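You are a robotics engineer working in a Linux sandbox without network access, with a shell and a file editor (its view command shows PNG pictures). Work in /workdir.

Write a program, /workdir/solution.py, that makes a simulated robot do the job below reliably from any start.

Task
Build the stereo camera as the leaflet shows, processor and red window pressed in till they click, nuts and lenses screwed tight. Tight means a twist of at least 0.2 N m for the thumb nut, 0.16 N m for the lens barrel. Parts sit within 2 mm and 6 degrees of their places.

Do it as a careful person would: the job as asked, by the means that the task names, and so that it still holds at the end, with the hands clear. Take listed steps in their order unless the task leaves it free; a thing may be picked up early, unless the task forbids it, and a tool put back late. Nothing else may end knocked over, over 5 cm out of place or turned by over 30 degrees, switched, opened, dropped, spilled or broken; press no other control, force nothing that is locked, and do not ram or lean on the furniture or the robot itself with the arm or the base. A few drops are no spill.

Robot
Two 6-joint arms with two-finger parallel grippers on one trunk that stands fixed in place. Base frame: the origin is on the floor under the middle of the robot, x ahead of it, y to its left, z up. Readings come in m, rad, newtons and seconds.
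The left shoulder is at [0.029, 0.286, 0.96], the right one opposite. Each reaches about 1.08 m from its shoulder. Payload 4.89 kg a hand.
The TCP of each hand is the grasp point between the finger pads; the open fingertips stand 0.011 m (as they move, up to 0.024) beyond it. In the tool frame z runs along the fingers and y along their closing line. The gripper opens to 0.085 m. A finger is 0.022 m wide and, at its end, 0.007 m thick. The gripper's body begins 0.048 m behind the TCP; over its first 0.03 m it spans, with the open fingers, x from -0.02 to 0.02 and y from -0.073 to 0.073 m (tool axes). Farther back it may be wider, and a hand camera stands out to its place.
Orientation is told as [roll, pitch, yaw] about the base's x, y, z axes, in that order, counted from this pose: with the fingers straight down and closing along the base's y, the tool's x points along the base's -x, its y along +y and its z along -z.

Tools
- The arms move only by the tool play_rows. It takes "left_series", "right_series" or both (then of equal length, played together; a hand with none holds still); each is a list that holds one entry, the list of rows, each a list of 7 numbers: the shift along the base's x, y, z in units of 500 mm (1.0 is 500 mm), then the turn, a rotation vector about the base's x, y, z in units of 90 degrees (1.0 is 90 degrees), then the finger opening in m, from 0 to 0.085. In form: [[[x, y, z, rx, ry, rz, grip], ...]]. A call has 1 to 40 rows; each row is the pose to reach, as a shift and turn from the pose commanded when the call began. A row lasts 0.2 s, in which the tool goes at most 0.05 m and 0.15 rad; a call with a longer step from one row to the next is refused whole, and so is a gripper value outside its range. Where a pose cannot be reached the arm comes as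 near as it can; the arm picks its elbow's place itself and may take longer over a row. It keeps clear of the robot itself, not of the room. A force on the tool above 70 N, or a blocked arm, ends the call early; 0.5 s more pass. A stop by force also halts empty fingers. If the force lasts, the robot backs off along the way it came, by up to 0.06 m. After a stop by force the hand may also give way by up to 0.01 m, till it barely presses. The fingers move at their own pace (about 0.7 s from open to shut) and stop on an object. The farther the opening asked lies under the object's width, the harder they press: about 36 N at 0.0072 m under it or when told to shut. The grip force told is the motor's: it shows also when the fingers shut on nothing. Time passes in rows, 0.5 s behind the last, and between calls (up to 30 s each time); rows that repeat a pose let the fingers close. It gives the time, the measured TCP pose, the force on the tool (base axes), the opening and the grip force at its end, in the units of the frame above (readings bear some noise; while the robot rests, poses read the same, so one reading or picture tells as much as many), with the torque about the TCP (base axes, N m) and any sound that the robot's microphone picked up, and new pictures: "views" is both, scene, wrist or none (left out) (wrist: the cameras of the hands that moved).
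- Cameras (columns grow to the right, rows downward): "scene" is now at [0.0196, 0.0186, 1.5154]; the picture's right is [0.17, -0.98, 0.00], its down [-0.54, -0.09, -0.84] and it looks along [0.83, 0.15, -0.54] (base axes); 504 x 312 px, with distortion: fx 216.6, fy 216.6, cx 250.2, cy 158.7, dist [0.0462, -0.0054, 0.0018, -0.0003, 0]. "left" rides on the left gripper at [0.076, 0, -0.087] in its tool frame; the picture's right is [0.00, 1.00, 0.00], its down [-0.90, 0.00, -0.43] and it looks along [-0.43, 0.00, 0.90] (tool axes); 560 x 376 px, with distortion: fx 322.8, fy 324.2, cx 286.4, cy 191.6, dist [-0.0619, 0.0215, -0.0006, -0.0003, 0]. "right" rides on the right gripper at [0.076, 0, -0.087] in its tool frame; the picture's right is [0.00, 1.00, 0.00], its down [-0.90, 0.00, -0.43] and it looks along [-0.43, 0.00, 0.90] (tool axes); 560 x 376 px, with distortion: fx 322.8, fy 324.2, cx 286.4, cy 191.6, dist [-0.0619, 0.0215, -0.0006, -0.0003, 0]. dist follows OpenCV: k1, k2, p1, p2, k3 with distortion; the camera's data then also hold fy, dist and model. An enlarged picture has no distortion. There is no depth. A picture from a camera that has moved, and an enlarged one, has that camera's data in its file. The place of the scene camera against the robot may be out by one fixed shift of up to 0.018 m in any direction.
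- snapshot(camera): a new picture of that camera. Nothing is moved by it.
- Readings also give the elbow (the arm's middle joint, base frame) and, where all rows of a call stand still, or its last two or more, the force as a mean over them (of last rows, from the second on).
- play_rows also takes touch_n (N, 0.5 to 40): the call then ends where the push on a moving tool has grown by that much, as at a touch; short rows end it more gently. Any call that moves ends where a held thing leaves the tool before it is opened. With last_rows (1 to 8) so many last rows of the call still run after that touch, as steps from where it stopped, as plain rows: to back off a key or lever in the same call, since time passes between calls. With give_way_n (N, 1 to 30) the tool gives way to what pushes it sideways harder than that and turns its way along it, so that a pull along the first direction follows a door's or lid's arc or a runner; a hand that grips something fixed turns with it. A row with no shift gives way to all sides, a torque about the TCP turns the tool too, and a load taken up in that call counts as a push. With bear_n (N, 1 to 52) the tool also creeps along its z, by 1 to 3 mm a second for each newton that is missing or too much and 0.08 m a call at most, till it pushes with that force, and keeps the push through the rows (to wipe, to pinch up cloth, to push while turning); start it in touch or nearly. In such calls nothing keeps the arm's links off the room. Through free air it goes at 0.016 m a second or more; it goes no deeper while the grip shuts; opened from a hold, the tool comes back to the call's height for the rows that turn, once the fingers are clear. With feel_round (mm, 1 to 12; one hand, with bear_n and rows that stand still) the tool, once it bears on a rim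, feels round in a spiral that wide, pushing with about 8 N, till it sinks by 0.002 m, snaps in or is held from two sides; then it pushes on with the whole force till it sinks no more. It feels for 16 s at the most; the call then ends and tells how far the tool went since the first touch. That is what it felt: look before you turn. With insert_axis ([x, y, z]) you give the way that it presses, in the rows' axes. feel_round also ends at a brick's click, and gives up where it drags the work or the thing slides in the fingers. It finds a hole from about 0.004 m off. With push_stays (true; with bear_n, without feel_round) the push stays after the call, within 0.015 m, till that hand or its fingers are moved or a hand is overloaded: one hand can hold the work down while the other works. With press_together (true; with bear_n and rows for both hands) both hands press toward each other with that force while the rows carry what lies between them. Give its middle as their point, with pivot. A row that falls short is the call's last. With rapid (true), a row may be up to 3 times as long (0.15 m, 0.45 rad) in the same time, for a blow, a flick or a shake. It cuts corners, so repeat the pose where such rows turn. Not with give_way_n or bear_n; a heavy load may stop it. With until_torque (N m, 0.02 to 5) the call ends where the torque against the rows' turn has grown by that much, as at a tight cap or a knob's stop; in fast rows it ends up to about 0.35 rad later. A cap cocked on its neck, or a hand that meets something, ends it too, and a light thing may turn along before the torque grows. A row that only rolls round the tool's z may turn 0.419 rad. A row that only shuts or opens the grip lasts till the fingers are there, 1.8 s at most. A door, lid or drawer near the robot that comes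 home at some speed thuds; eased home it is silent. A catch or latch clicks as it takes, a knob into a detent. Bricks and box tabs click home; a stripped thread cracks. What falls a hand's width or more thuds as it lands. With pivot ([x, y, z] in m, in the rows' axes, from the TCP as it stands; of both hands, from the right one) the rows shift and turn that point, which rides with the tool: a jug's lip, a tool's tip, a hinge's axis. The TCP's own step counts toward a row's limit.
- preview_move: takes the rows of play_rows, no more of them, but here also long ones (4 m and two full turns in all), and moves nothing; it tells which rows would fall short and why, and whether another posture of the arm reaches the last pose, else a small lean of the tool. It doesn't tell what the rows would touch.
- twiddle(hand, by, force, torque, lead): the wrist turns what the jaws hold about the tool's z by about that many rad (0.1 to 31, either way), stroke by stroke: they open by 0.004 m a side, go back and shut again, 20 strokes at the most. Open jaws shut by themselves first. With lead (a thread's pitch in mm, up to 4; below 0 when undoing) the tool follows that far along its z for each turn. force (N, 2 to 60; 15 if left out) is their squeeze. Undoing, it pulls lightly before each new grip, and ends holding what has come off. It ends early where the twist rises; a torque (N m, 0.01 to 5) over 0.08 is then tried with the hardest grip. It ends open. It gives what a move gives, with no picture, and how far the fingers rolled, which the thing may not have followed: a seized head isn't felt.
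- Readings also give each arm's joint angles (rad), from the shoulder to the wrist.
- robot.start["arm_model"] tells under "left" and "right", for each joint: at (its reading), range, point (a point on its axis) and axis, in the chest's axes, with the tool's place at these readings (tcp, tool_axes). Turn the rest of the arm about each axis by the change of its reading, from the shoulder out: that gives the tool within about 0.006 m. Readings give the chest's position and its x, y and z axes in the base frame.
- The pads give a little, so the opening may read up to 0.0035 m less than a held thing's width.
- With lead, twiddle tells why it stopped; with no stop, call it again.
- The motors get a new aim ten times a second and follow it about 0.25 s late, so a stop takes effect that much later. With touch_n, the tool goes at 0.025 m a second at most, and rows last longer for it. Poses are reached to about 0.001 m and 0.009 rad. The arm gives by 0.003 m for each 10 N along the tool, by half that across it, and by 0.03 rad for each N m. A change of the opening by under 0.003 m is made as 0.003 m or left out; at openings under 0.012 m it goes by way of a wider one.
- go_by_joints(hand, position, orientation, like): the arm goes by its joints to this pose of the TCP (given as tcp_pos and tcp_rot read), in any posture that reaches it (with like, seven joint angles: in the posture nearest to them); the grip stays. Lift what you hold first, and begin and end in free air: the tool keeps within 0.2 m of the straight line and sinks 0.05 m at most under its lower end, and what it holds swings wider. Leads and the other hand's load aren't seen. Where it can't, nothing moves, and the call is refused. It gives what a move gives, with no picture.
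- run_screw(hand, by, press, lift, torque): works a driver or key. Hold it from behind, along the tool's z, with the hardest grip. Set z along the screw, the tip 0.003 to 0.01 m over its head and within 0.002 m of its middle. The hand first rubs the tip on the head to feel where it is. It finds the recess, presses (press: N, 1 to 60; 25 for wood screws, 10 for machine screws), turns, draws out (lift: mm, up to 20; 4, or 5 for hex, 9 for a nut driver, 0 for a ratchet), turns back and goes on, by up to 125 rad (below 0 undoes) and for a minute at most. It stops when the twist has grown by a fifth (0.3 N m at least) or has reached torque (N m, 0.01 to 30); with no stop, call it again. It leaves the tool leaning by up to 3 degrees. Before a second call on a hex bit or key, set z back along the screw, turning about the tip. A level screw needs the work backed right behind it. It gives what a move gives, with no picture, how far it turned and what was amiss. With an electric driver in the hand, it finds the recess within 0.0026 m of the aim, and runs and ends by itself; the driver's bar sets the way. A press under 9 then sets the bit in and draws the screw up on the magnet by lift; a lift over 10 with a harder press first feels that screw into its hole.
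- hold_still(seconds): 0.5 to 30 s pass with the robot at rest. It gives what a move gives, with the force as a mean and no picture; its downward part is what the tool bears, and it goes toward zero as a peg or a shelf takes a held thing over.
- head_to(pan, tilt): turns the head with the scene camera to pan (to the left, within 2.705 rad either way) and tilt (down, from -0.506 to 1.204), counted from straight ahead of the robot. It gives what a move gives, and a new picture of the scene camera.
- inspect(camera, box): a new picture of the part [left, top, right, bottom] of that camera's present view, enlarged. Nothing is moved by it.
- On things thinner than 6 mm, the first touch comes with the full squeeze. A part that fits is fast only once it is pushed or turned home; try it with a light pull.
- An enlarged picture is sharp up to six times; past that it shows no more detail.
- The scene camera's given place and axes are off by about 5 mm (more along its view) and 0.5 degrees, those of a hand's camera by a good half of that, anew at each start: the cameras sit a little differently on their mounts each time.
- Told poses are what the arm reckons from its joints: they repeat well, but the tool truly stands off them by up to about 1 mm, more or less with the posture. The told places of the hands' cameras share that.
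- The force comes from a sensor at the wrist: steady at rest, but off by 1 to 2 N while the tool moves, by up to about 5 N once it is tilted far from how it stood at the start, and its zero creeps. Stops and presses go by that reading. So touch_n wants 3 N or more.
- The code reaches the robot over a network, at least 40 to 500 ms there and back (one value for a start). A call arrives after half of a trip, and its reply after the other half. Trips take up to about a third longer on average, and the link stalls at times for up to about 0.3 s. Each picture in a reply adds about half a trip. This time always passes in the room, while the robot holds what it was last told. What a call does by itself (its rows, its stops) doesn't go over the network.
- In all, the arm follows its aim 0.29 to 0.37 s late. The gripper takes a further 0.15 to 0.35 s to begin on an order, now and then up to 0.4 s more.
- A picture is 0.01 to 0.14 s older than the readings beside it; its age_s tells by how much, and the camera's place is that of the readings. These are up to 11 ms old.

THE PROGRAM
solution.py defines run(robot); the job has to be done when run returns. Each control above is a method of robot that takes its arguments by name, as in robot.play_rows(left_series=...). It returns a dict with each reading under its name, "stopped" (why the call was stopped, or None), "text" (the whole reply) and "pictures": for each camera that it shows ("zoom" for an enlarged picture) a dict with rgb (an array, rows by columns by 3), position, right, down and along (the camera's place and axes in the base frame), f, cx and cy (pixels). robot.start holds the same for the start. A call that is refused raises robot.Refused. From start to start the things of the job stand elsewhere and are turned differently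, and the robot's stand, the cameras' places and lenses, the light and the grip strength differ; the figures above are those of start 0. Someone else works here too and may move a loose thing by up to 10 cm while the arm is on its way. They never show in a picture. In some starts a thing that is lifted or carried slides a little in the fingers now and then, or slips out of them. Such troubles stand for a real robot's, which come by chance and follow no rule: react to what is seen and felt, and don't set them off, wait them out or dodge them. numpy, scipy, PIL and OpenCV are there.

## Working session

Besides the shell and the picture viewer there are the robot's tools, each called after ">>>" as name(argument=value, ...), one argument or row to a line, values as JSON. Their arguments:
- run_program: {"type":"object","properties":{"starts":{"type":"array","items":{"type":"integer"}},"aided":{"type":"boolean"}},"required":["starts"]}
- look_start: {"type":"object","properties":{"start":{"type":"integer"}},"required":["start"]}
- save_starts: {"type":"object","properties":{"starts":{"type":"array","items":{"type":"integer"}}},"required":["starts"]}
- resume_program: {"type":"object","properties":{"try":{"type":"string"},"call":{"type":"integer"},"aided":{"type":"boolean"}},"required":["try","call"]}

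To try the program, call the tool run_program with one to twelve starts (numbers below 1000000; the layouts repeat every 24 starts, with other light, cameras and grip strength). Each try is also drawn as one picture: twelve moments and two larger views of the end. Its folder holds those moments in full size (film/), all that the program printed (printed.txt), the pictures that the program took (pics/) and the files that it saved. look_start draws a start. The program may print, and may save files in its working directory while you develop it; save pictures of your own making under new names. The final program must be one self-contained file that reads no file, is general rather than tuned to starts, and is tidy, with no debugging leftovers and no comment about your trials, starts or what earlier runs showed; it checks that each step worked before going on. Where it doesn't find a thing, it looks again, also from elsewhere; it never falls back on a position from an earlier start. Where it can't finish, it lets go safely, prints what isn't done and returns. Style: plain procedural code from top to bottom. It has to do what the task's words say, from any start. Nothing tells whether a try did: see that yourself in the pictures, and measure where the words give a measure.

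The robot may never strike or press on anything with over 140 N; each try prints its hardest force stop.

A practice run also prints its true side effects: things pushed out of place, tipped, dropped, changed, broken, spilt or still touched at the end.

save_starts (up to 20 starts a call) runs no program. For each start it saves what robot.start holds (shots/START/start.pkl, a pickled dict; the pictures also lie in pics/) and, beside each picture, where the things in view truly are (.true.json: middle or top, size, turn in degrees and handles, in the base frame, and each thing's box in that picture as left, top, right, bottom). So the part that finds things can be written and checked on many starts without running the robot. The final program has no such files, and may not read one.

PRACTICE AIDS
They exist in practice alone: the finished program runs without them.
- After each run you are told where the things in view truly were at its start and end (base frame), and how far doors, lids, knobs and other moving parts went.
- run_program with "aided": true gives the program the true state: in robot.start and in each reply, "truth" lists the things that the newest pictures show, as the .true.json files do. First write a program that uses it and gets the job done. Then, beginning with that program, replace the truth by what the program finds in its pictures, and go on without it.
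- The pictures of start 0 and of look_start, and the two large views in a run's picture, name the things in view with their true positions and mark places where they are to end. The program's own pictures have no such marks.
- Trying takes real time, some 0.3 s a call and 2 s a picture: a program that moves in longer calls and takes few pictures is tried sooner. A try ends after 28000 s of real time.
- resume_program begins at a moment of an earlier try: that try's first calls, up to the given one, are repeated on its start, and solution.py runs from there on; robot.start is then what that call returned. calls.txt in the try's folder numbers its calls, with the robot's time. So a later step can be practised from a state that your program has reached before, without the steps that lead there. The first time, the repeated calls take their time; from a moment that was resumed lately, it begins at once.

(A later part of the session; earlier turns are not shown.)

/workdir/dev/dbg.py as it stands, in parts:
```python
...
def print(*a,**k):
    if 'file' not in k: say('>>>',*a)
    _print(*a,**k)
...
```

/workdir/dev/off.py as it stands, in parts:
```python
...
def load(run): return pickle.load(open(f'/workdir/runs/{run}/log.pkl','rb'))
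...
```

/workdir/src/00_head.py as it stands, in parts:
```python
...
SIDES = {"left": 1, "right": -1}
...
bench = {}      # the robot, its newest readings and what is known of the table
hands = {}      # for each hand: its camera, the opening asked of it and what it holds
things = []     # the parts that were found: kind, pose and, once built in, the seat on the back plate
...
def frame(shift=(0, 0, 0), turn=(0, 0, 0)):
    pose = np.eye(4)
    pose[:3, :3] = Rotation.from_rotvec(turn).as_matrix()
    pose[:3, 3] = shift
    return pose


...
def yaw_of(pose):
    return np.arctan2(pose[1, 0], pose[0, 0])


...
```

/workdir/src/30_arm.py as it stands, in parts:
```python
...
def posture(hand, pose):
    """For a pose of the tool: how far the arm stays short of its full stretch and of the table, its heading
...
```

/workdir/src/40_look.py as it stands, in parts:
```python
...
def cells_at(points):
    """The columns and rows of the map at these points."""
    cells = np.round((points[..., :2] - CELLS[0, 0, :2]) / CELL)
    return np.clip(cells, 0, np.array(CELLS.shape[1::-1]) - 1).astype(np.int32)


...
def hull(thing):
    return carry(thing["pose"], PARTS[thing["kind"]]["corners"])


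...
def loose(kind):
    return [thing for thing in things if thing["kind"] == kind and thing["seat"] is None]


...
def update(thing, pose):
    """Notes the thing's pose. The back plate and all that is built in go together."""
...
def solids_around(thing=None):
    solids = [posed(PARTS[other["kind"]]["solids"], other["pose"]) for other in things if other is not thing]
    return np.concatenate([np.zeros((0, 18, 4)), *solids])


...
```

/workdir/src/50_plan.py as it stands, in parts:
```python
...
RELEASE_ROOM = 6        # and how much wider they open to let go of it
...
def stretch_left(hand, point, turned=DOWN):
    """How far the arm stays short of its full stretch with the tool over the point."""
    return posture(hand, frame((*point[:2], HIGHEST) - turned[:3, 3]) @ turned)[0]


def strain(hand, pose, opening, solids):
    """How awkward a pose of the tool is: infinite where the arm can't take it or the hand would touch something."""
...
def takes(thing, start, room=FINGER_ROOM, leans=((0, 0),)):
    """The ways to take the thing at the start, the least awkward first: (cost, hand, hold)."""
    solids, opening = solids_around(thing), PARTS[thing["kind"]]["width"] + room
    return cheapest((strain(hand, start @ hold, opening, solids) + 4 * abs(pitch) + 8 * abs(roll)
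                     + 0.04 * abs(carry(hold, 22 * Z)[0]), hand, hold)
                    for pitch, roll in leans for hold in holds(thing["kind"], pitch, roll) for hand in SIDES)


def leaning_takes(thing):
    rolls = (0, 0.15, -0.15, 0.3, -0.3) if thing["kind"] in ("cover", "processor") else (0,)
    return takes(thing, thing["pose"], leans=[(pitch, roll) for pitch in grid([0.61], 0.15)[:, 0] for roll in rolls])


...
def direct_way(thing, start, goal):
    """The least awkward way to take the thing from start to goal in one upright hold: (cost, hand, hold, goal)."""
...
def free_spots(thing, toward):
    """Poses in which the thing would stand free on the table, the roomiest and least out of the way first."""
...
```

>>> run_program(
  starts=[133,144,145,146,147,148,149,150,151,152,153,154],
)

```text
start 133: the program ran to its end; ended at 1302 s after 646 calls; force stops 0; side effects: none; picture: runs/056_start133/film.png
truly, at the start (base frame, m): back plate middle [0.814, 0.065, 0.752], turned -86.0 degrees; sensor board middle [0.795, 0.325, 0.747], turned -179.0 degrees; filter cell middle [0.763, 0.422, 0.747], turned 75.0 degrees; sensor board middle [0.707, -0.21, 0.747], turned -63.0 degrees; filter cell middle [0.81, -0.131, 0.747], turned 50.0 degrees; dot projector middle [0.927, -0.261, 0.752], turned -89.0 degrees; front cover middle [0.916, 0.139, 0.757], turned -83.0 degrees; processor module middle [0.711, 0.105, 0.749], turned 108.0 degrees; thumb nut middle [0.759, 0.247, 0.747], turned -145.0 degrees; thumb nut middle [0.887, -0.046, 0.747], turned 20.0 degrees; projector window middle [0.992, -0.18, 0.748], turned 108.0 degrees; lens barrel middle [0.976, -0.101, 0.756], turned 164.0 degrees; lens barrel middle [0.866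, -0.279, 0.756], turned -127.0 degrees
truly, at the end (base frame, m): back plate middle [0.813, 0.066, 0.752], turned -95.0 degrees; front cover middle [0.814, 0.066, 0.767], turned -95.0 degrees; thumb nut middle [0.804, -0.046, 0.762], turned 129.0 degrees; thumb nut middle [0.823, 0.179, 0.762], turned -69.0 degrees; projector window middle [0.812, 0.048, 0.786], turned 163.0 degrees; lens barrel middle [0.818, 0.121, 0.796], turned 162.0 degrees; lens barrel middle [0.809, 0.011, 0.796], turned -111.0 degrees
Setback: the thumb nut is not where it was
The stereo camera is built.

start 144: the program ran to its end; ended at 1457 s after 695 calls; force stops 0; side effects: none; picture: runs/056_start144/film.png
truly, at the start (base frame, m): back plate middle [0.843, 0.053, 0.752], turned -71.0 degrees; sensor board middle [0.708, 0.435, 0.747], turned 56.0 degrees; filter cell middle [0.609, 0.216, 0.747], turned 58.0 degrees; sensor board middle [0.803, -0.384, 0.747], turned -23.0 degrees; filter cell middle [0.737, -0.378, 0.747], turned -157.0 degrees; dot projector middle [0.911, -0.151, 0.752], turned -105.0 degrees; front cover middle [0.698, 0.088, 0.757], turned -102.0 degrees; processor module middle [0.805, 0.39, 0.749], turned 160.0 degrees; thumb nut middle [0.827, 0.305, 0.747], turned 25.0 degrees; thumb nut middle [0.701, -0.217, 0.747], turned -169.0 degrees; projector window middle [0.774, -0.156, 0.748], turned 9.0 degrees; lens barrel middle [0.919, 0.302, 0.756], turned -31.0 degrees; lens barrel middle [0.984, -0.024, 0.756], turned 130.0 degrees
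truly, at the end (base frame, m): back plate middle [0.824, 0.076, 0.752], turned -111.0 degrees; front cover middle [0.824, 0.076, 0.767], turned -111.0 degrees; thumb nut middle [0.864, 0.182, 0.762], turned -12.0 degrees; thumb nut middle [0.784, -0.029, 0.762], turned -163.0 degrees; projector window middle [0.818, 0.06, 0.786], turned 48.0 degrees; lens barrel middle [0.805, 0.025, 0.796], turned -45.0 degrees; lens barrel middle [0.844, 0.128, 0.796], turned 129.0 degrees
Setback: the sensor board is not where it was
The stereo camera is built.

start 145: the program ran to its end; ended at 591 s after 306 calls; force stops 0; side effects: none; picture: runs/056_start145/film.png
truly, at the start (base frame, m): back plate middle [0.824, 0.114, 0.752], turned -92.0 degrees; sensor board middle [0.69, 0.43, 0.747], turned 9.0 degrees; filter cell middle [0.729, 0.194, 0.747], turned 159.0 degrees; sensor board middle [0.851, -0.348, 0.747], turned 51.0 degrees; filter cell middle [0.951, 0.18, 0.747], turned -95.0 degrees; dot projector middle [0.786, -0.075, 0.752], turned -148.0 degrees; front cover middle [0.987, -0.105, 0.757], turned 82.0 degrees; processor module middle [0.879, 0.302, 0.749], turned -22.0 degrees; thumb nut middle [0.738, -0.195, 0.747], turned -108.0 degrees; projector window middle [0.711, -0.121, 0.748], turned -135.0 degrees; lens barrel middle [0.837, 0.474, 0.756], turned -33.0 degrees; lens barrel middle [0.706, 0.07, 0.756], turned 74.0 degrees
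truly, at the end (base frame, m): back plate middle [0.824, 0.114, 0.752], turned -92.0 degrees; sensor board middle [0.822, 0.058, 0.759], turned -92.0 degrees; filter cell middle [0.823, 0.058, 0.768], turned 127.0 degrees; sensor board middle [0.826, 0.169, 0.759], turned 88.0 degrees; filter cell middle [0.826, 0.169, 0.768], turned -96.0 degrees; dot projector middle [0.823, 0.096, 0.762], turned 150.0 degrees; front cover middle [0.888, -0.142, 0.757], turned 117.0 degrees; processor module middle [0.824, 0.133, 0.762], turned -92.0 degrees; thumb nut middle [0.738, -0.195, 0.747], turned -108.0 degrees; projector window middle [0.711, -0.121, 0.748], turned -135.0 degrees; lens barrel middle [0.837, 0.474, 0.756], turned -33.0 degrees; lens barrel middle [0.706, 0.07, 0.756], turned 74.0 degrees
Setback: the sensor board has slid in the fingers
Setback: the front cover slipped out of the fingers
Setback: neither hand can get at the front cover or its place
Setback: neither hand can get at the front cover or its place
Setback: neither hand can get at the front cover or its place
Setback: neither hand can get at the front cover or its place
Setback: neither hand can get at the front cover or its place
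Setback: neither hand can get at the front cover or its place
Setback: neither hand can get at the front cover or its place
Not done: front cover, thumb nut, thumb nut, red window, lens barrel, lens barrel

start 146: the program ran to its end; ended at 1026 s after 574 calls; force stops 0; side effects: none; picture: runs/056_start146/film.png
truly, at the start (base frame, m): back plate middle [0.776, 0.258, 0.752], turned 79.0 degrees; sensor board middle [0.678, 0.325, 0.747], turned 118.0 degrees; filter cell middle [0.707, 0.445, 0.747], turned 59.0 degrees; sensor board middle [0.647, -0.24, 0.747], turned 7.0 degrees; filter cell middle [0.654, 0.175, 0.747], turned -49.0 degrees; dot projector middle [0.726, -0.173, 0.752], turned -31.0 degrees; front cover middle [0.911, 0.097, 0.757], turned 88.0 degrees; processor module middle [0.857, 0.429, 0.749], turned -100.0 degrees; thumb nut middle [0.911, 0.327, 0.747], turned 56.0 degrees; thumb nut middle [0.762, -0.217, 0.747], turned 82.0 degrees; projector window middle [0.711, -0.001, 0.748], turned -56.0 degrees; lens barrel middle [0.92, 0.434, 0.756], turned -161.0 degrees; lens barrel middle [0.647, 0.048, 0.756], turned -138.0 degrees
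truly, at the end (base frame, m): back plate middle [0.777, 0.255, 0.752], turned 66.0 degrees; front cover middle [0.778, 0.256, 0.767], turned 66.0 degrees; thumb nut middle [0.823, 0.358, 0.762], turned 71.0 degrees; thumb nut middle [0.732, 0.152, 0.762], turned 85.0 degrees; projector window middle [0.785, 0.272, 0.786], turned 11.0 degrees; lens barrel middle [0.755, 0.205, 0.796], turned -179.0 degrees; lens barrel middle [0.8, 0.306, 0.796], turned -138.0 degrees
The stereo camera is built.

start 147: the program ran to its end; ended at 1392 s after 655 calls; force stops 0; side effects: none; picture: runs/056_start147/film.png
truly, at the start (base frame, m): back plate middle [0.795, 0.145, 0.752], turned -90.0 degrees; sensor board middle [0.677, 0.44, 0.747], turned 17.0 degrees; filter cell middle [0.989, 0.306, 0.747], turned -62.0 degrees; sensor board middle [0.691, 0.167, 0.747], turned 3.0 degrees; filter cell middle [0.711, 0.027, 0.747], turned -72.0 degrees; dot projector middle [0.765, -0.109, 0.752], turned -92.0 degrees; front cover middle [0.949, 0.121, 0.757], turned 91.0 degrees; processor module middle [0.859, 0.23, 0.749], turned -12.0 degrees; thumb nut middle [0.763, 0.432, 0.747], turned -146.0 degrees; thumb nut middle [0.679, 0.088, 0.747], turned -37.0 degrees; projector window middle [0.877, -0.073, 0.748], turned -173.0 degrees; lens barrel middle [0.747, 0.506, 0.756], turned 140.0 degrees; lens barrel middle [0.771, -0.179, 0.756], turned 130.0 degrees
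truly, at the end (base frame, m): back plate middle [0.795, 0.144, 0.752], turned -91.0 degrees; front cover middle [0.795, 0.144, 0.767], turned -90.0 degrees; thumb nut middle [0.796, 0.257, 0.762], turned 179.0 degrees; thumb nut middle [0.794, 0.031, 0.762], turned -106.0 degrees; projector window middle [0.795, 0.126, 0.786], turned 140.0 degrees; lens barrel middle [0.795, 0.089, 0.796], turned 116.0 degrees; lens barrel middle [0.795, 0.199, 0.796], turned 151.0 degrees
The stereo camera is built.

start 148: the program ran to its end; ended at 1453 s after 777 calls; force stops 0; side effects: none; picture: runs/056_start148/film.png
truly, at the start (base frame, m): back plate middle [0.798, 0.115, 0.752], turned -96.0 degrees; sensor board middle [0.689, 0.239, 0.747], turned 164.0 degrees; filter cell middle [0.724, 0.182, 0.747], turned 113.0 degrees; sensor board middle [0.658, -0.148, 0.747], turned -152.0 degrees; filter cell middle [0.892, -0.193, 0.747], turned -105.0 degrees; dot projector middle [0.617, 0.035, 0.752], turned -36.0 degrees; front cover middle [0.919, 0.263, 0.757], turned 77.0 degrees; processor module middle [0.632, 0.467, 0.749], turned 15.0 degrees; thumb nut middle [0.737, 0.302, 0.747], turned 31.0 degrees; thumb nut middle [0.737, -0.152, 0.747], turned -162.0 degrees; projector window middle [0.784, -0.105, 0.748], turned 137.0 degrees; lens barrel middle [0.798, 0.306, 0.756], turned 54.0 degrees; lens barrel middle [0.922, 0.01, 0.756], turned 143.0 degrees
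truly, at the end (base frame, m): back plate middle [0.793, 0.116, 0.752], turned -103.0 degrees; front cover middle [0.793, 0.116, 0.767], turned -103.0 degrees; thumb nut middle [0.819, 0.226, 0.762], turned 1.0 degrees; thumb nut middle [0.767, 0.006, 0.762], turned -149.0 degrees; projector window middle [0.789, 0.098, 0.786], turned -67.0 degrees; lens barrel middle [0.781, 0.062, 0.796], turned 33.0 degrees; lens barrel middle [0.806, 0.169, 0.796], turned 150.0 degrees
Setback: the dot projector is not where it was
Setback: the sensor board slipped out of the fingers
Setback: the filter cell has slid in the fingers
Setback: the red window slipped out of the fingers
Setback: the red window slipped out of the fingers
Setback: the red window slipped out of the fingers
The stereo camera is built.

start 149: the program ran to its end; ended at 1157 s after 662 calls; force stops 0; side effects: none; picture: runs/056_start149/film.png
truly, at the start (base frame, m): back plate middle [0.819, 0.032, 0.752], turned 104.0 degrees; sensor board middle [0.775, 0.217, 0.747], turned -73.0 degrees; filter cell middle [0.716, 0.177, 0.747], turned -149.0 degrees; sensor board middle [0.661, 0.078, 0.747], turned -149.0 degrees; filter cell middle [0.698, -0.11, 0.747], turned -167.0 degrees; dot projector middle [0.705, -0.238, 0.752], turned -163.0 degrees; front cover middle [0.951, 0.184, 0.757], turned -102.0 degrees; processor module middle [0.659, 0.164, 0.749], turned 31.0 degrees; thumb nut middle [0.647, 0.237, 0.747], turned -47.0 degrees; thumb nut middle [0.801, -0.259, 0.747], turned -161.0 degrees; projector window middle [0.653, -0.035, 0.748], turned 174.0 degrees; lens barrel middle [0.83, 0.372, 0.756], turned 98.0 degrees; lens barrel middle [0.837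, -0.168, 0.756], turned -30.0 degrees
truly, at the end (base frame, m): back plate middle [0.819, 0.034, 0.752], turned 103.0 degrees; filter cell middle [0.832, -0.02, 0.768], turned -169.0 degrees; front cover middle [0.82, 0.035, 0.767], turned 103.0 degrees; thumb nut middle [0.793, 0.144, 0.762], turned -118.0 degrees; thumb nut middle [0.845, -0.076, 0.762], turned -165.0 degrees; projector window middle [0.815, 0.052, 0.786], turned 142.0 degrees; lens barrel middle [0.807, 0.088, 0.796], turned 87.0 degrees; lens barrel middle [0.832, -0.019, 0.796], turned -27.0 degrees; wooden sleeve middle [0.815, 0.645, 0.808], turned -90.0 degrees
Setback: the processor has slid in the fingers
The stereo camera is built.

start 150: the program ran to its end; ended at 1165 s after 623 calls; force stops 0; side effects: none; picture: runs/056_start150/film.png
truly, at the start (base frame, m): back plate middle [0.783, 0.018, 0.752], turned -88.0 degrees; sensor board middle [0.651, 0.042, 0.747], turned 81.0 degrees; filter cell middle [0.679, -0.034, 0.747], turned 136.0 degrees; sensor board middle [0.905, -0.154, 0.747], turned -175.0 degrees; filter cell middle [0.64, -0.336, 0.747], turned -24.0 degrees; dot projector middle [0.902, -0.246, 0.752], turned 157.0 degrees; front cover middle [0.924, 0.094, 0.757], turned 102.0 degrees; processor module middle [0.661, 0.202, 0.749], turned 20.0 degrees; thumb nut middle [0.783, 0.342, 0.747], turned 54.0 degrees; thumb nut middle [0.683, -0.246, 0.747], turned 68.0 degrees; projector window middle [0.651, -0.156, 0.748], turned 137.0 degrees; lens barrel middle [0.916, 0.268, 0.756], turned -84.0 degrees; lens barrel middle [0.748, -0.191, 0.756], turned -23.0 degrees
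truly, at the end (base frame, m): back plate middle [0.785, 0.019, 0.752], turned -92.0 degrees; front cover middle [0.786, 0.019, 0.767], turned -92.0 degrees; thumb nut middle [0.789, 0.132, 0.762], turned 33.0 degrees; thumb nut middle [0.782, -0.094, 0.762], turned 99.0 degrees; projector window middle [0.785, 0.001, 0.786], turned -164.0 degrees; lens barrel middle [0.788, 0.074, 0.796], turned -96.0 degrees; lens barrel middle [0.784, -0.036, 0.796], turned -19.0 degrees
The stereo camera is built.

start 151: the program ran to its end; ended at 1131 s after 619 calls; force stops 0; side effects: none; picture: runs/056_start151/film.png
truly, at the start (base frame, m): back plate middle [0.728, 0.208, 0.752], turned -179.0 degrees; sensor board middle [0.738, 0.369, 0.747], turned -111.0 degrees; filter cell middle [0.74, 0.109, 0.747], turned 162.0 degrees; sensor board middle [0.698, -0.272, 0.747], turned 66.0 degrees; filter cell middle [0.646, 0.06, 0.747], turned -109.0 degrees; dot projector middle [0.713, -0.116, 0.752], turned -82.0 degrees; front cover middle [0.915, 0.145, 0.757], turned -90.0 degrees; processor module middle [0.864, 0.31, 0.749], turned 118.0 degrees; thumb nut middle [0.79, 0.045, 0.747], turned 95.0 degrees; thumb nut middle [0.853, 0.099, 0.747], turned -170.0 degrees; projector window middle [0.781, -0.162, 0.748], turned 100.0 degrees; lens barrel middle [1.018, 0.104, 0.756], turned 47.0 degrees; lens barrel middle [0.926, -0.053, 0.756], turned -30.0 degrees
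truly, at the end (base frame, m): back plate middle [0.726, 0.206, 0.752], turned 176.0 degrees; front cover middle [0.726, 0.206, 0.767], turned 176.0 degrees; thumb nut middle [0.614, 0.213, 0.762], turned 69.0 degrees; thumb nut middle [0.839, 0.198, 0.762], turned 168.0 degrees; projector window middle [0.708, 0.207, 0.786], turned 93.0 degrees; lens barrel middle [0.671, 0.21, 0.796], turned 49.0 degrees; lens barrel middle [0.781, 0.202, 0.796], turned -13.0 degrees
Setback: the sensor board is not where it was
The stereo camera is built.

start 152: the program ran to its end; ended at 1138 s after 630 calls; force stops 0; side effects: none; picture: runs/056_start152/film.png
truly, at the start (base frame, m): back plate middle [0.792, 0.059, 0.752], turned 88.0 degrees; sensor board middle [0.796, 0.304, 0.747], turned 91.0 degrees; filter cell middle [0.782, 0.248, 0.747], turned -80.0 degrees; sensor board middle [0.712, 0.049, 0.747], turned -76.0 degrees; filter cell middle [0.932, -0.123, 0.747], turned 160.0 degrees; dot projector middle [0.761, -0.114, 0.752], turned -24.0 degrees; front cover middle [0.965, 0.091, 0.757], turned -69.0 degrees; processor module middle [0.897, 0.279, 0.749], turned 116.0 degrees; thumb nut middle [0.86, 0.164, 0.747], turned 69.0 degrees; thumb nut middle [0.873, -0.124, 0.747], turned -145.0 degrees; projector window middle [0.817, -0.293, 0.748], turned 47.0 degrees; lens barrel middle [0.77, 0.415, 0.756], turned 31.0 degrees; lens barrel middle [0.714, -0.063, 0.756], turned 150.0 degrees
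truly, at the end (base frame, m): back plate middle [0.795, 0.057, 0.752], turned 92.0 degrees; filter cell middle [0.796, 0.002, 0.768], turned 162.0 degrees; front cover middle [0.795, 0.057, 0.767], turned 92.0 degrees; thumb nut middle [0.792, 0.17, 0.762], turned 51.0 degrees; thumb nut middle [0.798, -0.056, 0.762], turned -114.0 degrees; projector window middle [0.794, 0.075, 0.786], turned 124.0 degrees; lens barrel middle [0.793, 0.112, 0.796], turned 7.0 degrees; lens barrel middle [0.797, 0.002, 0.796], turned 159.0 degrees
The stereo camera is built.

start 153: the program ran to its end; ended at 1087 s after 611 calls; force stops 0; side effects: none; picture: runs/056_start153/film.png
truly, at the start (base frame, m): back plate middle [0.741, 0.107, 0.752], turned 108.0 degrees; sensor board middle [0.658, 0.349, 0.747], turned 149.0 degrees; filter cell middle [0.707, -0.108, 0.747], turned 146.0 degrees; sensor board middle [0.716, -0.256, 0.747], turned 27.0 degrees; filter cell middle [0.762, -0.065, 0.747], turned 15.0 degrees; dot projector middle [0.687, -0.168, 0.752], turned -116.0 degrees; front cover middle [0.943, 0.31, 0.757], turned -71.0 degrees; processor module middle [0.799, 0.437, 0.749], turned 163.0 degrees; thumb nut middle [0.744, 0.393, 0.747], turned -108.0 degrees; thumb nut middle [0.634, 0.072, 0.747], turned 158.0 degrees; projector window middle [0.853, -0.178, 0.748], turned 58.0 degrees; lens barrel middle [0.727, 0.298, 0.756], turned 163.0 degrees; lens barrel middle [0.964, 0.127, 0.756], turned 47.0 degrees
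truly, at the end (base frame, m): back plate middle [0.74, 0.108, 0.752], turned 105.0 degrees; front cover middle [0.74, 0.108, 0.767], turned 105.0 degrees; thumb nut middle [0.769, -0.001, 0.762], turned -170.0 degrees; thumb nut middle [0.711, 0.217, 0.762], turned 101.0 degrees; projector window middle [0.735, 0.125, 0.786], turned 132.0 degrees; lens barrel middle [0.726, 0.161, 0.796], turned 154.0 degrees; lens barrel middle [0.754, 0.054, 0.796], turned 54.0 degrees
The stereo camera is built.

start 154: the program ran to its end; ended at 1264 s after 710 calls; force stops 0; side effects: none; picture: runs/056_start154/film.png
truly, at the start (base frame, m): back plate middle [0.815, 0.171, 0.752], turned -79.0 degrees; sensor board middle [0.634, 0.364, 0.747], turned 169.0 degrees; filter cell middle [0.928, 0.246, 0.747], turned -26.0 degrees; sensor board middle [0.919, -0.203, 0.747], turned -161.0 degrees; filter cell middle [0.642, 0.025, 0.747], turned 67.0 degrees; dot projector middle [0.762, -0.289, 0.752], turned -68.0 degrees; front cover middle [0.996, -0.021, 0.757], turned 92.0 degrees; processor module middle [0.685, 0.128, 0.749], turned 140.0 degrees; thumb nut middle [0.932, 0.161, 0.747], turned -136.0 degrees; thumb nut middle [0.793, -0.135, 0.747], turned -124.0 degrees; projector window middle [0.914, 0.018, 0.748], turned 9.0 degrees; lens barrel middle [0.795, 0.458, 0.756], turned -75.0 degrees; lens barrel middle [0.772, -0.01, 0.756], turned 162.0 degrees
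truly, at the end (base frame, m): back plate middle [0.814, 0.172, 0.752], turned -82.0 degrees; front cover middle [0.814, 0.172, 0.767], turned -82.0 degrees; thumb nut middle [0.829, 0.06, 0.762], turned 162.0 degrees; thumb nut middle [0.798, 0.284, 0.762], turned -179.0 degrees; projector window middle [0.817, 0.154, 0.786], turned -41.0 degrees; lens barrel middle [0.822, 0.118, 0.796], turned -96.0 degrees; lens barrel middle [0.807, 0.227, 0.796], turned 175.0 degrees
The stereo camera is built.
```

```bash
cd /workdir; grep -n "=== step 6" runs/056_start145/trace.txt | head -2; awk '/=== step 6/{f=1} f' runs/056_start145/trace.txt | cut -c1-230 | head -90; grep -n "found" runs/056_start145/trace.txt
```

```text
156:[ 435 c246] === step 6 cover 0
171:[ 487 c268] === step 6 cover 0
[ 435 c246] === step 6 cover 0
[ 435 c246] pick ('right', 'cover', array([ 985.92, -104.64]), 'lean 0.33', 'posture', array([27.02,  0.18,  1.26]))
[ 448 c251]    see 67 cover share 0.94 n 373 d [-0.04 -1.2   0.03] [-0.04  0.07 -0.07] at [ 987.1  -104.85  740.03]
[ 455 c255]    see 68 cover share 0.95 n 341 d [-0.01  1.17  0.09] [-0.01  0.18 -0.13] at [ 985.94 -104.7   740.11]
[ 455 c255] set_down ('right', array([780., -80.]), '142')
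[ 455 c255]    route [[982, -100], [915, -178], [774, -81]]
[ 463 c258]       right {} p [ 839.4 -125.8  840.3] F [0.8 0.4 0.3] T [-0.05  0.12  0.01] gap 29.7/2 row 7 (right hand): the held thing left the tool; the commanded pose   load [240.    27.13  66.69] roll 2.05
[ 463 c258] let_go p [ 839.4 -125.8  840.3] F [0.8 0.4 0.3] T [-0.05  0.12  0.01] gap 29.7/2 row 7 (right hand): the held thing left the tool; the commanded pose   load [240.    27.13  66.69]
[ 466 c259] forget cover [ 844.83 -127.34  806.51]
[ 466 c259] >>> Setback: the front cover slipped out of the fingers
[ 466 c259] take_stock 
[ 477 c263]    see 69 plate share 1.00 n 201 d [ 1.35 -1.72 -0.02] [ 0.1   0.01 -0.07] at [822.77 112.06 739.98]
[ 487 c266] look_around ('right', array([ 784.5, -126.9,  999.9]))
[ 487 c268]   blob 70 [ 891. -138.] 252 -> cover [ 888.41 -141.65] 117 [('cover', 0.91), ('cover', 0.76), ('plate', 0.13)]
[ 487 c268]    truth []
[ 487 c268] === step 6 cover 0
[ 487 c268] make_room cover
[ 487 c268] >>> Setback: neither hand can get at the front cover or its place
[ 487 c268] take_stock 
[ 497 c271]    see 71 plate share 1.00 n 201 d [-0.22  0.27  0.05] [ 0.1   0.   -0.01] at [823.04 112.27 740.05]
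[ 505 c273] look_around ('right', array([ 724.3, -126.7, 1000. ]))
[ 505 c274]    truth []
[ 505 c274] === step 6 cover 0
[ 505 c274] make_room cover
[ 505 c274] >>> Setback: neither hand can get at the front cover or its place
[ 505 c274] take_stock 
[ 514 c277]    see 72 plate share 0.99 n 201 d [ 0.27 -0.33 -0.03] [ 0.09 -0.02 -0.05] at [822.71 112.01 739.97]
[ 522 c279] look_around ('right', array([ 664.3, -126.7,  999.5]))
[ 522 c280]    truth []
[ 522 c280] === step 6 cover 0
[ 522 c280] make_room cover
[ 522 c280] >>> Setback: neither hand can get at the front cover or its place
[ 522 c280] take_stock 
[ 530 c283]    see 73 plate share 0.99 n 201 d [ 0.09  0.26 -0.01] [0.08 0.02 0.02] at [822.97 111.9  739.99]
[ 538 c285] look_around ('right', array([ 604.8, -126.9,  999.9]))
[ 538 c286]    truth []
[ 538 c286] === step 6 cover 0
[ 538 c286] make_room cover
[ 538 c286] >>> Setback: neither hand can get at the front cover or its place
[ 538 c286] take_stock 
[ 546 c289]    see 74 plate share 1.00 n 201 d [-0.18  0.21 -0.02] [ 0.08  0.02 -0.01] at [823.19 112.07 739.98]
[ 554 c291] look_around ('right', array([ 545.2, -127. ,  999.8]))
[ 554 c292]    truth []
[ 554 c292] === step 6 cover 0
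[ 554 c292] make_room cover
[ 554 c292] >>> Setback: neither hand can get at the front cover or its place
[ 554 c292] take_stock 
[ 562 c295]    see 75 plate share 1.00 n 201 d [-0.16 -0.38 -0.04] [ 0.09 -0.02  0.08] at [822.81 112.25 739.96]
[ 570 c297] look_around ('right', array([ 485. , -127.1, 1000.2]))
[ 570 c298]    truth []
[ 570 c298] === step 6 cover 0
[ 570 c298] make_room cover
[ 570 c298] >>> Setback: neither hand can get at the front cover or its place
[ 570 c298] take_stock 
[ 578 c301]    see 76 plate share 1.00 n 201 d [ 0.1   0.08 -0.01] [ 0.1  -0.02 -0.05] at [822.88 112.15 739.99]
[ 586 c303] look_around ('right', array([ 424.7, -127.1,  999.8]))
[ 586 c304]    truth []
[ 586 c304] === step 6 cover 0
[ 586 c304] make_room cover
[ 586 c304] >>> Setback: neither hand can get at the front cover or its place
[ 591 c306] >>> Not done: front cover, thumb nut, thumb nut, red window, lens barrel, lens barrel
[ 591 c306] cpu 34
31:[  73 c49] found 13 [('board', 691, 429), ('board', 851, -348), ('cover', 986, -105), ('filter', 729, 194), ('filter', 951, 181), ('lens', 706, 70), ('lens', 837, 473), ('nut', 738, -195), ('nut', 1026, 199), ('plate', 823, 113), ('processor', 879, 301), ('projector', 786, -74), ('window', 711, -121)]
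```

View /workdir/runs/056_start145/film.png

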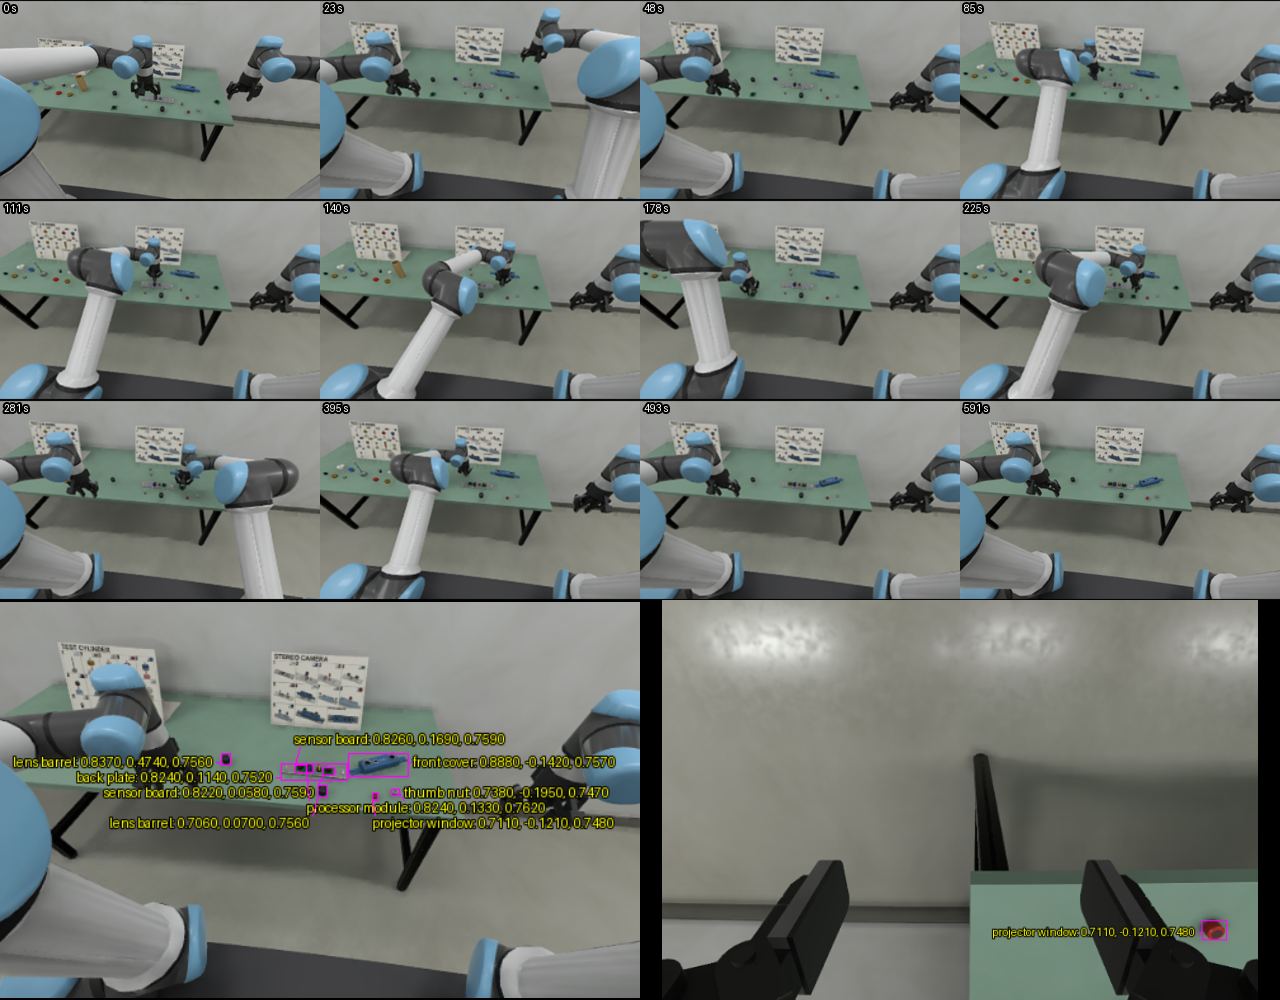

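```bash
cd /workdir; ls runs/056_start145/*.pkl; sed -n 1,40p dev/off.py; cat > /tmp/t145.py <<'EOF'
import sys,pickle,glob,time
s=''.join(open(p).read() for p in sorted(glob.glob('/workdir/src/[0-9]*.py'))); exec(s)
np.set_printoptions(suppress=True,precision=2,linewidth=200)
st=pickle.load(open(sys.argv[1],'rb')); bench.update(st['bench']); things[:]=st['things']; hands.update(st['hands'])
thing=loose('cover')[0]; goal=bench['work']@frame((0,0,10))
print('direct',direct_way(thing,thing['pose'],goal)[:2])
print('takes',[(round(c,2),h,posture(h,thing['pose']@o)) for c,h,o in takes(thing,thing['pose'])])
print('able',[(round(c,2),h,np.array(posture(h,goal@o))) for c,h,o in takes(thing,goal,RELEASE_ROOM)])
able={h for c,h,o in takes(thing,goal,RELEASE_ROOM)}
sp=list(free_spots(thing,goal[:3,3])); print(len(sp))
su=[s for s in sp if any(stretch_left(h,s[:3,3])>25 for h in able)]; print(len(su))
for s_ in su[:30]: print(s_[:2,3],round(np.degrees(yaw_of(s_))),[round(stretch_left(h,s_[:3,3])) for h in SIDES],[round(strain(h,s_@o,70,solids_around(thing)),1) for c,h,o in takes(thing,thing['pose'])])
im=cv2.resize(255*bench['bare'].T,None,fx=6,fy=6,interpolation=0); im=cv2.cvtColor(im,cv2.COLOR_GRAY2BGR)
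for t in things: cv2.polylines(im,[cv2.convexHull((cells_at(hull(t))[:,::-1]*6+3).astype(np.int32))],True,(0,0,255),1)
cv2.imwrite('/workdir/pics/m1.png',im[::-1,::-1])
EOF
export OMP_NUM_THREADS=1; python3 /tmp/t145.py runs/056_start145/state_06_c268.pkl
```

```text
runs/056_start145/log.pkl
runs/056_start145/state_00_c49.pkl
runs/056_start145/state_01_c79.pkl
runs/056_start145/state_02_c103.pkl
runs/056_start145/state_02_c128.pkl
runs/056_start145/state_03_c148.pkl
runs/056_start145/state_04_c187.pkl
runs/056_start145/state_05_c210.pkl
runs/056_start145/state_06_c246.pkl
runs/056_start145/state_06_c268.pkl
runs/056_start145/state_06_c274.pkl
runs/056_start145/state_06_c280.pkl
runs/056_start145/state_06_c286.pkl
runs/056_start145/state_06_c292.pkl
runs/056_start145/state_06_c298.pkl
runs/056_start145/state_06_c304.pkl
runs/056_start145/state_found_c49.pkl
# offline access to the program's functions and logged views
import glob,pickle,sys,numpy as np
np.set_printoptions(suppress=True,linewidth=220,precision=2)
src=''.join(open(p).read() for p in sorted(glob.glob('/workdir/src/[0-9]*.py')))
exec(compile(src,'src','exec'))
def load(run): return pickle.load(open(f'/workdir/runs/{run}/log.pkl','rb'))
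def big(v): return dict(v,image=cv2.imdecode(v['image'],1).astype(np.float32))
def stage(e):
    global tool,gap_of
    tool=lambda h:e['tool']; gap_of=lambda h:e['gap']
    things[:]=[{'kind':k,'pose':p,'seat':None} for k,p in e['others']]
    return big(e['view'])
direct (np.float64(inf), 'right')
takes [(np.float64(1.15), 'right', (np.float64(52.02171826012068), np.float64(0.16976065680703806), np.float64(-1.2689738414136968))), (np.float64(1.46), 'right', (np.float64(52.02171826012068), np.float64(0.16976065680703806), np.float64(1.8726188121760965))), (np.float64(2.13), 'right', (np.float64(55.38373344712136), np.float64(0.1975837087146419), np.float64(-1.2967969356146747))), (np.float64(2.2), 'right', (np.float64(47.95323245783402), np.float64(0.14229474946710455), np.float64(-1.2415078903343981))), (np.float64(2.4), 'right', (np.float64(55.38373344712136), np.float64(0.1975837087146419), np.float64(1.8447957179751189))), (np.float64(2.53), 'right', (np.float64(47.95323245783402), np.float64(0.14229474946710455), np.float64(1.9000847632553954)))]
able [(np.float64(1.42), 'left', array([103.41,  -0.22,  -1.38])), (np.float64(1.61), 'left', array([103.41,  -0.22,   1.76])), (np.float64(2.18), 'left', array([94.32, -0.25, -1.35])), (np.float64(2.4), 'left', array([94.32, -0.25,  1.79])), (np.float64(2.51), 'left', array([111.82,  -0.19,  -1.41])), (np.float64(2.67), 'left', array([111.82,  -0.19,   1.73]))]
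1982
482
[720. 280.] 87 [235, -49] [inf, inf, inf, inf, inf, inf]
[920. 220.] 102 [29, -159] [inf, inf, inf, inf, inf, inf]
[920. 260.] 102 [37, -183] [inf, inf, inf, inf, inf, inf]
[720. 260.] 102 [231, -35] [inf, inf, inf, inf, inf, inf]
[920. 280.] 102 [41, -195] [inf, inf, inf, inf, inf, inf]
[920. 220.] 87 [29, -159] [inf, inf, inf, inf, inf, inf]
[720. 300.] 87 [239, -64] [inf, inf, inf, inf, inf, inf]
[920. 240.] 102 [34, -171] [inf, inf, inf, inf, inf, inf]
[720. 260.] 87 [231, -35] [inf, inf, inf, inf, inf, inf]
[920. 300.] 102 [44, -208] [inf, inf, inf, inf, inf, inf]
[740. 260.] 87 [212, -49] [inf, inf, inf, inf, inf, inf]
[720. 280.] 102 [235, -49] [inf, inf, inf, inf, inf, inf]
[740. 280.] 87 [216, -63] [inf, inf, inf, inf, inf, inf]
[900. 320.] 162 [66, -206] [inf, inf, inf, inf, inf, inf]
[700. 260.] 87 [250, -21] [inf, inf, inf, inf, inf, inf]
[920. 240.] 87 [34, -171] [inf, inf, inf, inf, inf, inf]
[720. 260.] 72 [231, -35] [inf, inf, inf, inf, inf, inf]
[880. 320.] 162 [86, -191] [inf, inf, inf, inf, inf, inf]
[920. 320.] 162 [46, -221] [inf, inf, inf, inf, inf, inf]
[740. 280.] 72 [216, -63] [inf, inf, inf, inf, inf, inf]
[740. 300.] 72 [220, -77] [inf, inf, inf, inf, inf, inf]
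[740. 260.] 72 [212, -49] [inf, inf, inf, inf, inf, inf]
[720. 320.] 87 [242, -79] [inf, inf, inf, inf, inf, inf]
[880. 340.] 162 [88, -205] [inf, inf, inf, inf, inf, inf]
[860. 320.] 162 [105, -176] [inf, inf, inf, inf, inf, inf]
[860. 340.] 162 [108, -190] [inf, inf, inf, inf, inf, inf]
[920. 260.] 117 [37, -183] [inf, inf, inf, inf, inf, inf]
[900. 340.] 162 [68, -219] [inf, inf, inf, inf, inf, inf]
[880. 320.] 177 [86, -191] [inf, inf, inf, inf, inf, inf]
[840. 340.] 162 [127, -176] [inf, inf, inf, inf, inf, inf]
```

```bash
cd /workdir; cat >> /tmp/t145.py <<'EOF'
print('both')
both=[s for s in su if stretch_left('right',s[:3,3])>20]; print(len(both))
for s_ in both[:30]: print(s_[:2,3],round(np.degrees(yaw_of(s_))),[round(stretch_left(h,s_[:3,3])) for h in SIDES],[round(strain(h,s_@o,70,solids_around(thing)),1) for c,h,o in takes(thing,thing['pose'])])
print([(round(c,2),h,round(float(np.arccos(-o[2,2])),2)) for c,h,o in leaning_takes(thing)[:20]])
EOF
export OMP_NUM_THREADS=1; python3 /tmp/t145.py runs/056_start145/state_06_c268.pkl | sed -n '/both/,$p'
```

```text
both
0
[(np.float64(1.15), 'right', 0.0), (np.float64(1.46), 'right', 0.0), (np.float64(2.0), 'right', 0.15), (np.float64(2.08), 'right', 0.15), (np.float64(2.11), 'right', 0.15), (np.float64(2.13), 'right', 0.0), (np.float64(2.2), 'right', 0.0), (np.float64(2.26), 'right', 0.15), (np.float64(2.39), 'right', 0.15), (np.float64(2.4), 'right', 0.0), (np.float64(2.41), 'right', 0.15), (np.float64(2.46), 'right', 0.15), (np.float64(2.53), 'right', 0.0), (np.float64(2.57), 'right', 0.3), (np.float64(2.63), 'right', 0.15), (np.float64(2.65), 'right', 0.15), (np.float64(2.8), 'right', 0.3), (np.float64(2.89), 'right', 0.3), (np.float64(2.97), 'right', 0.21), (np.float64(2.97), 'right', 0.21)]
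```

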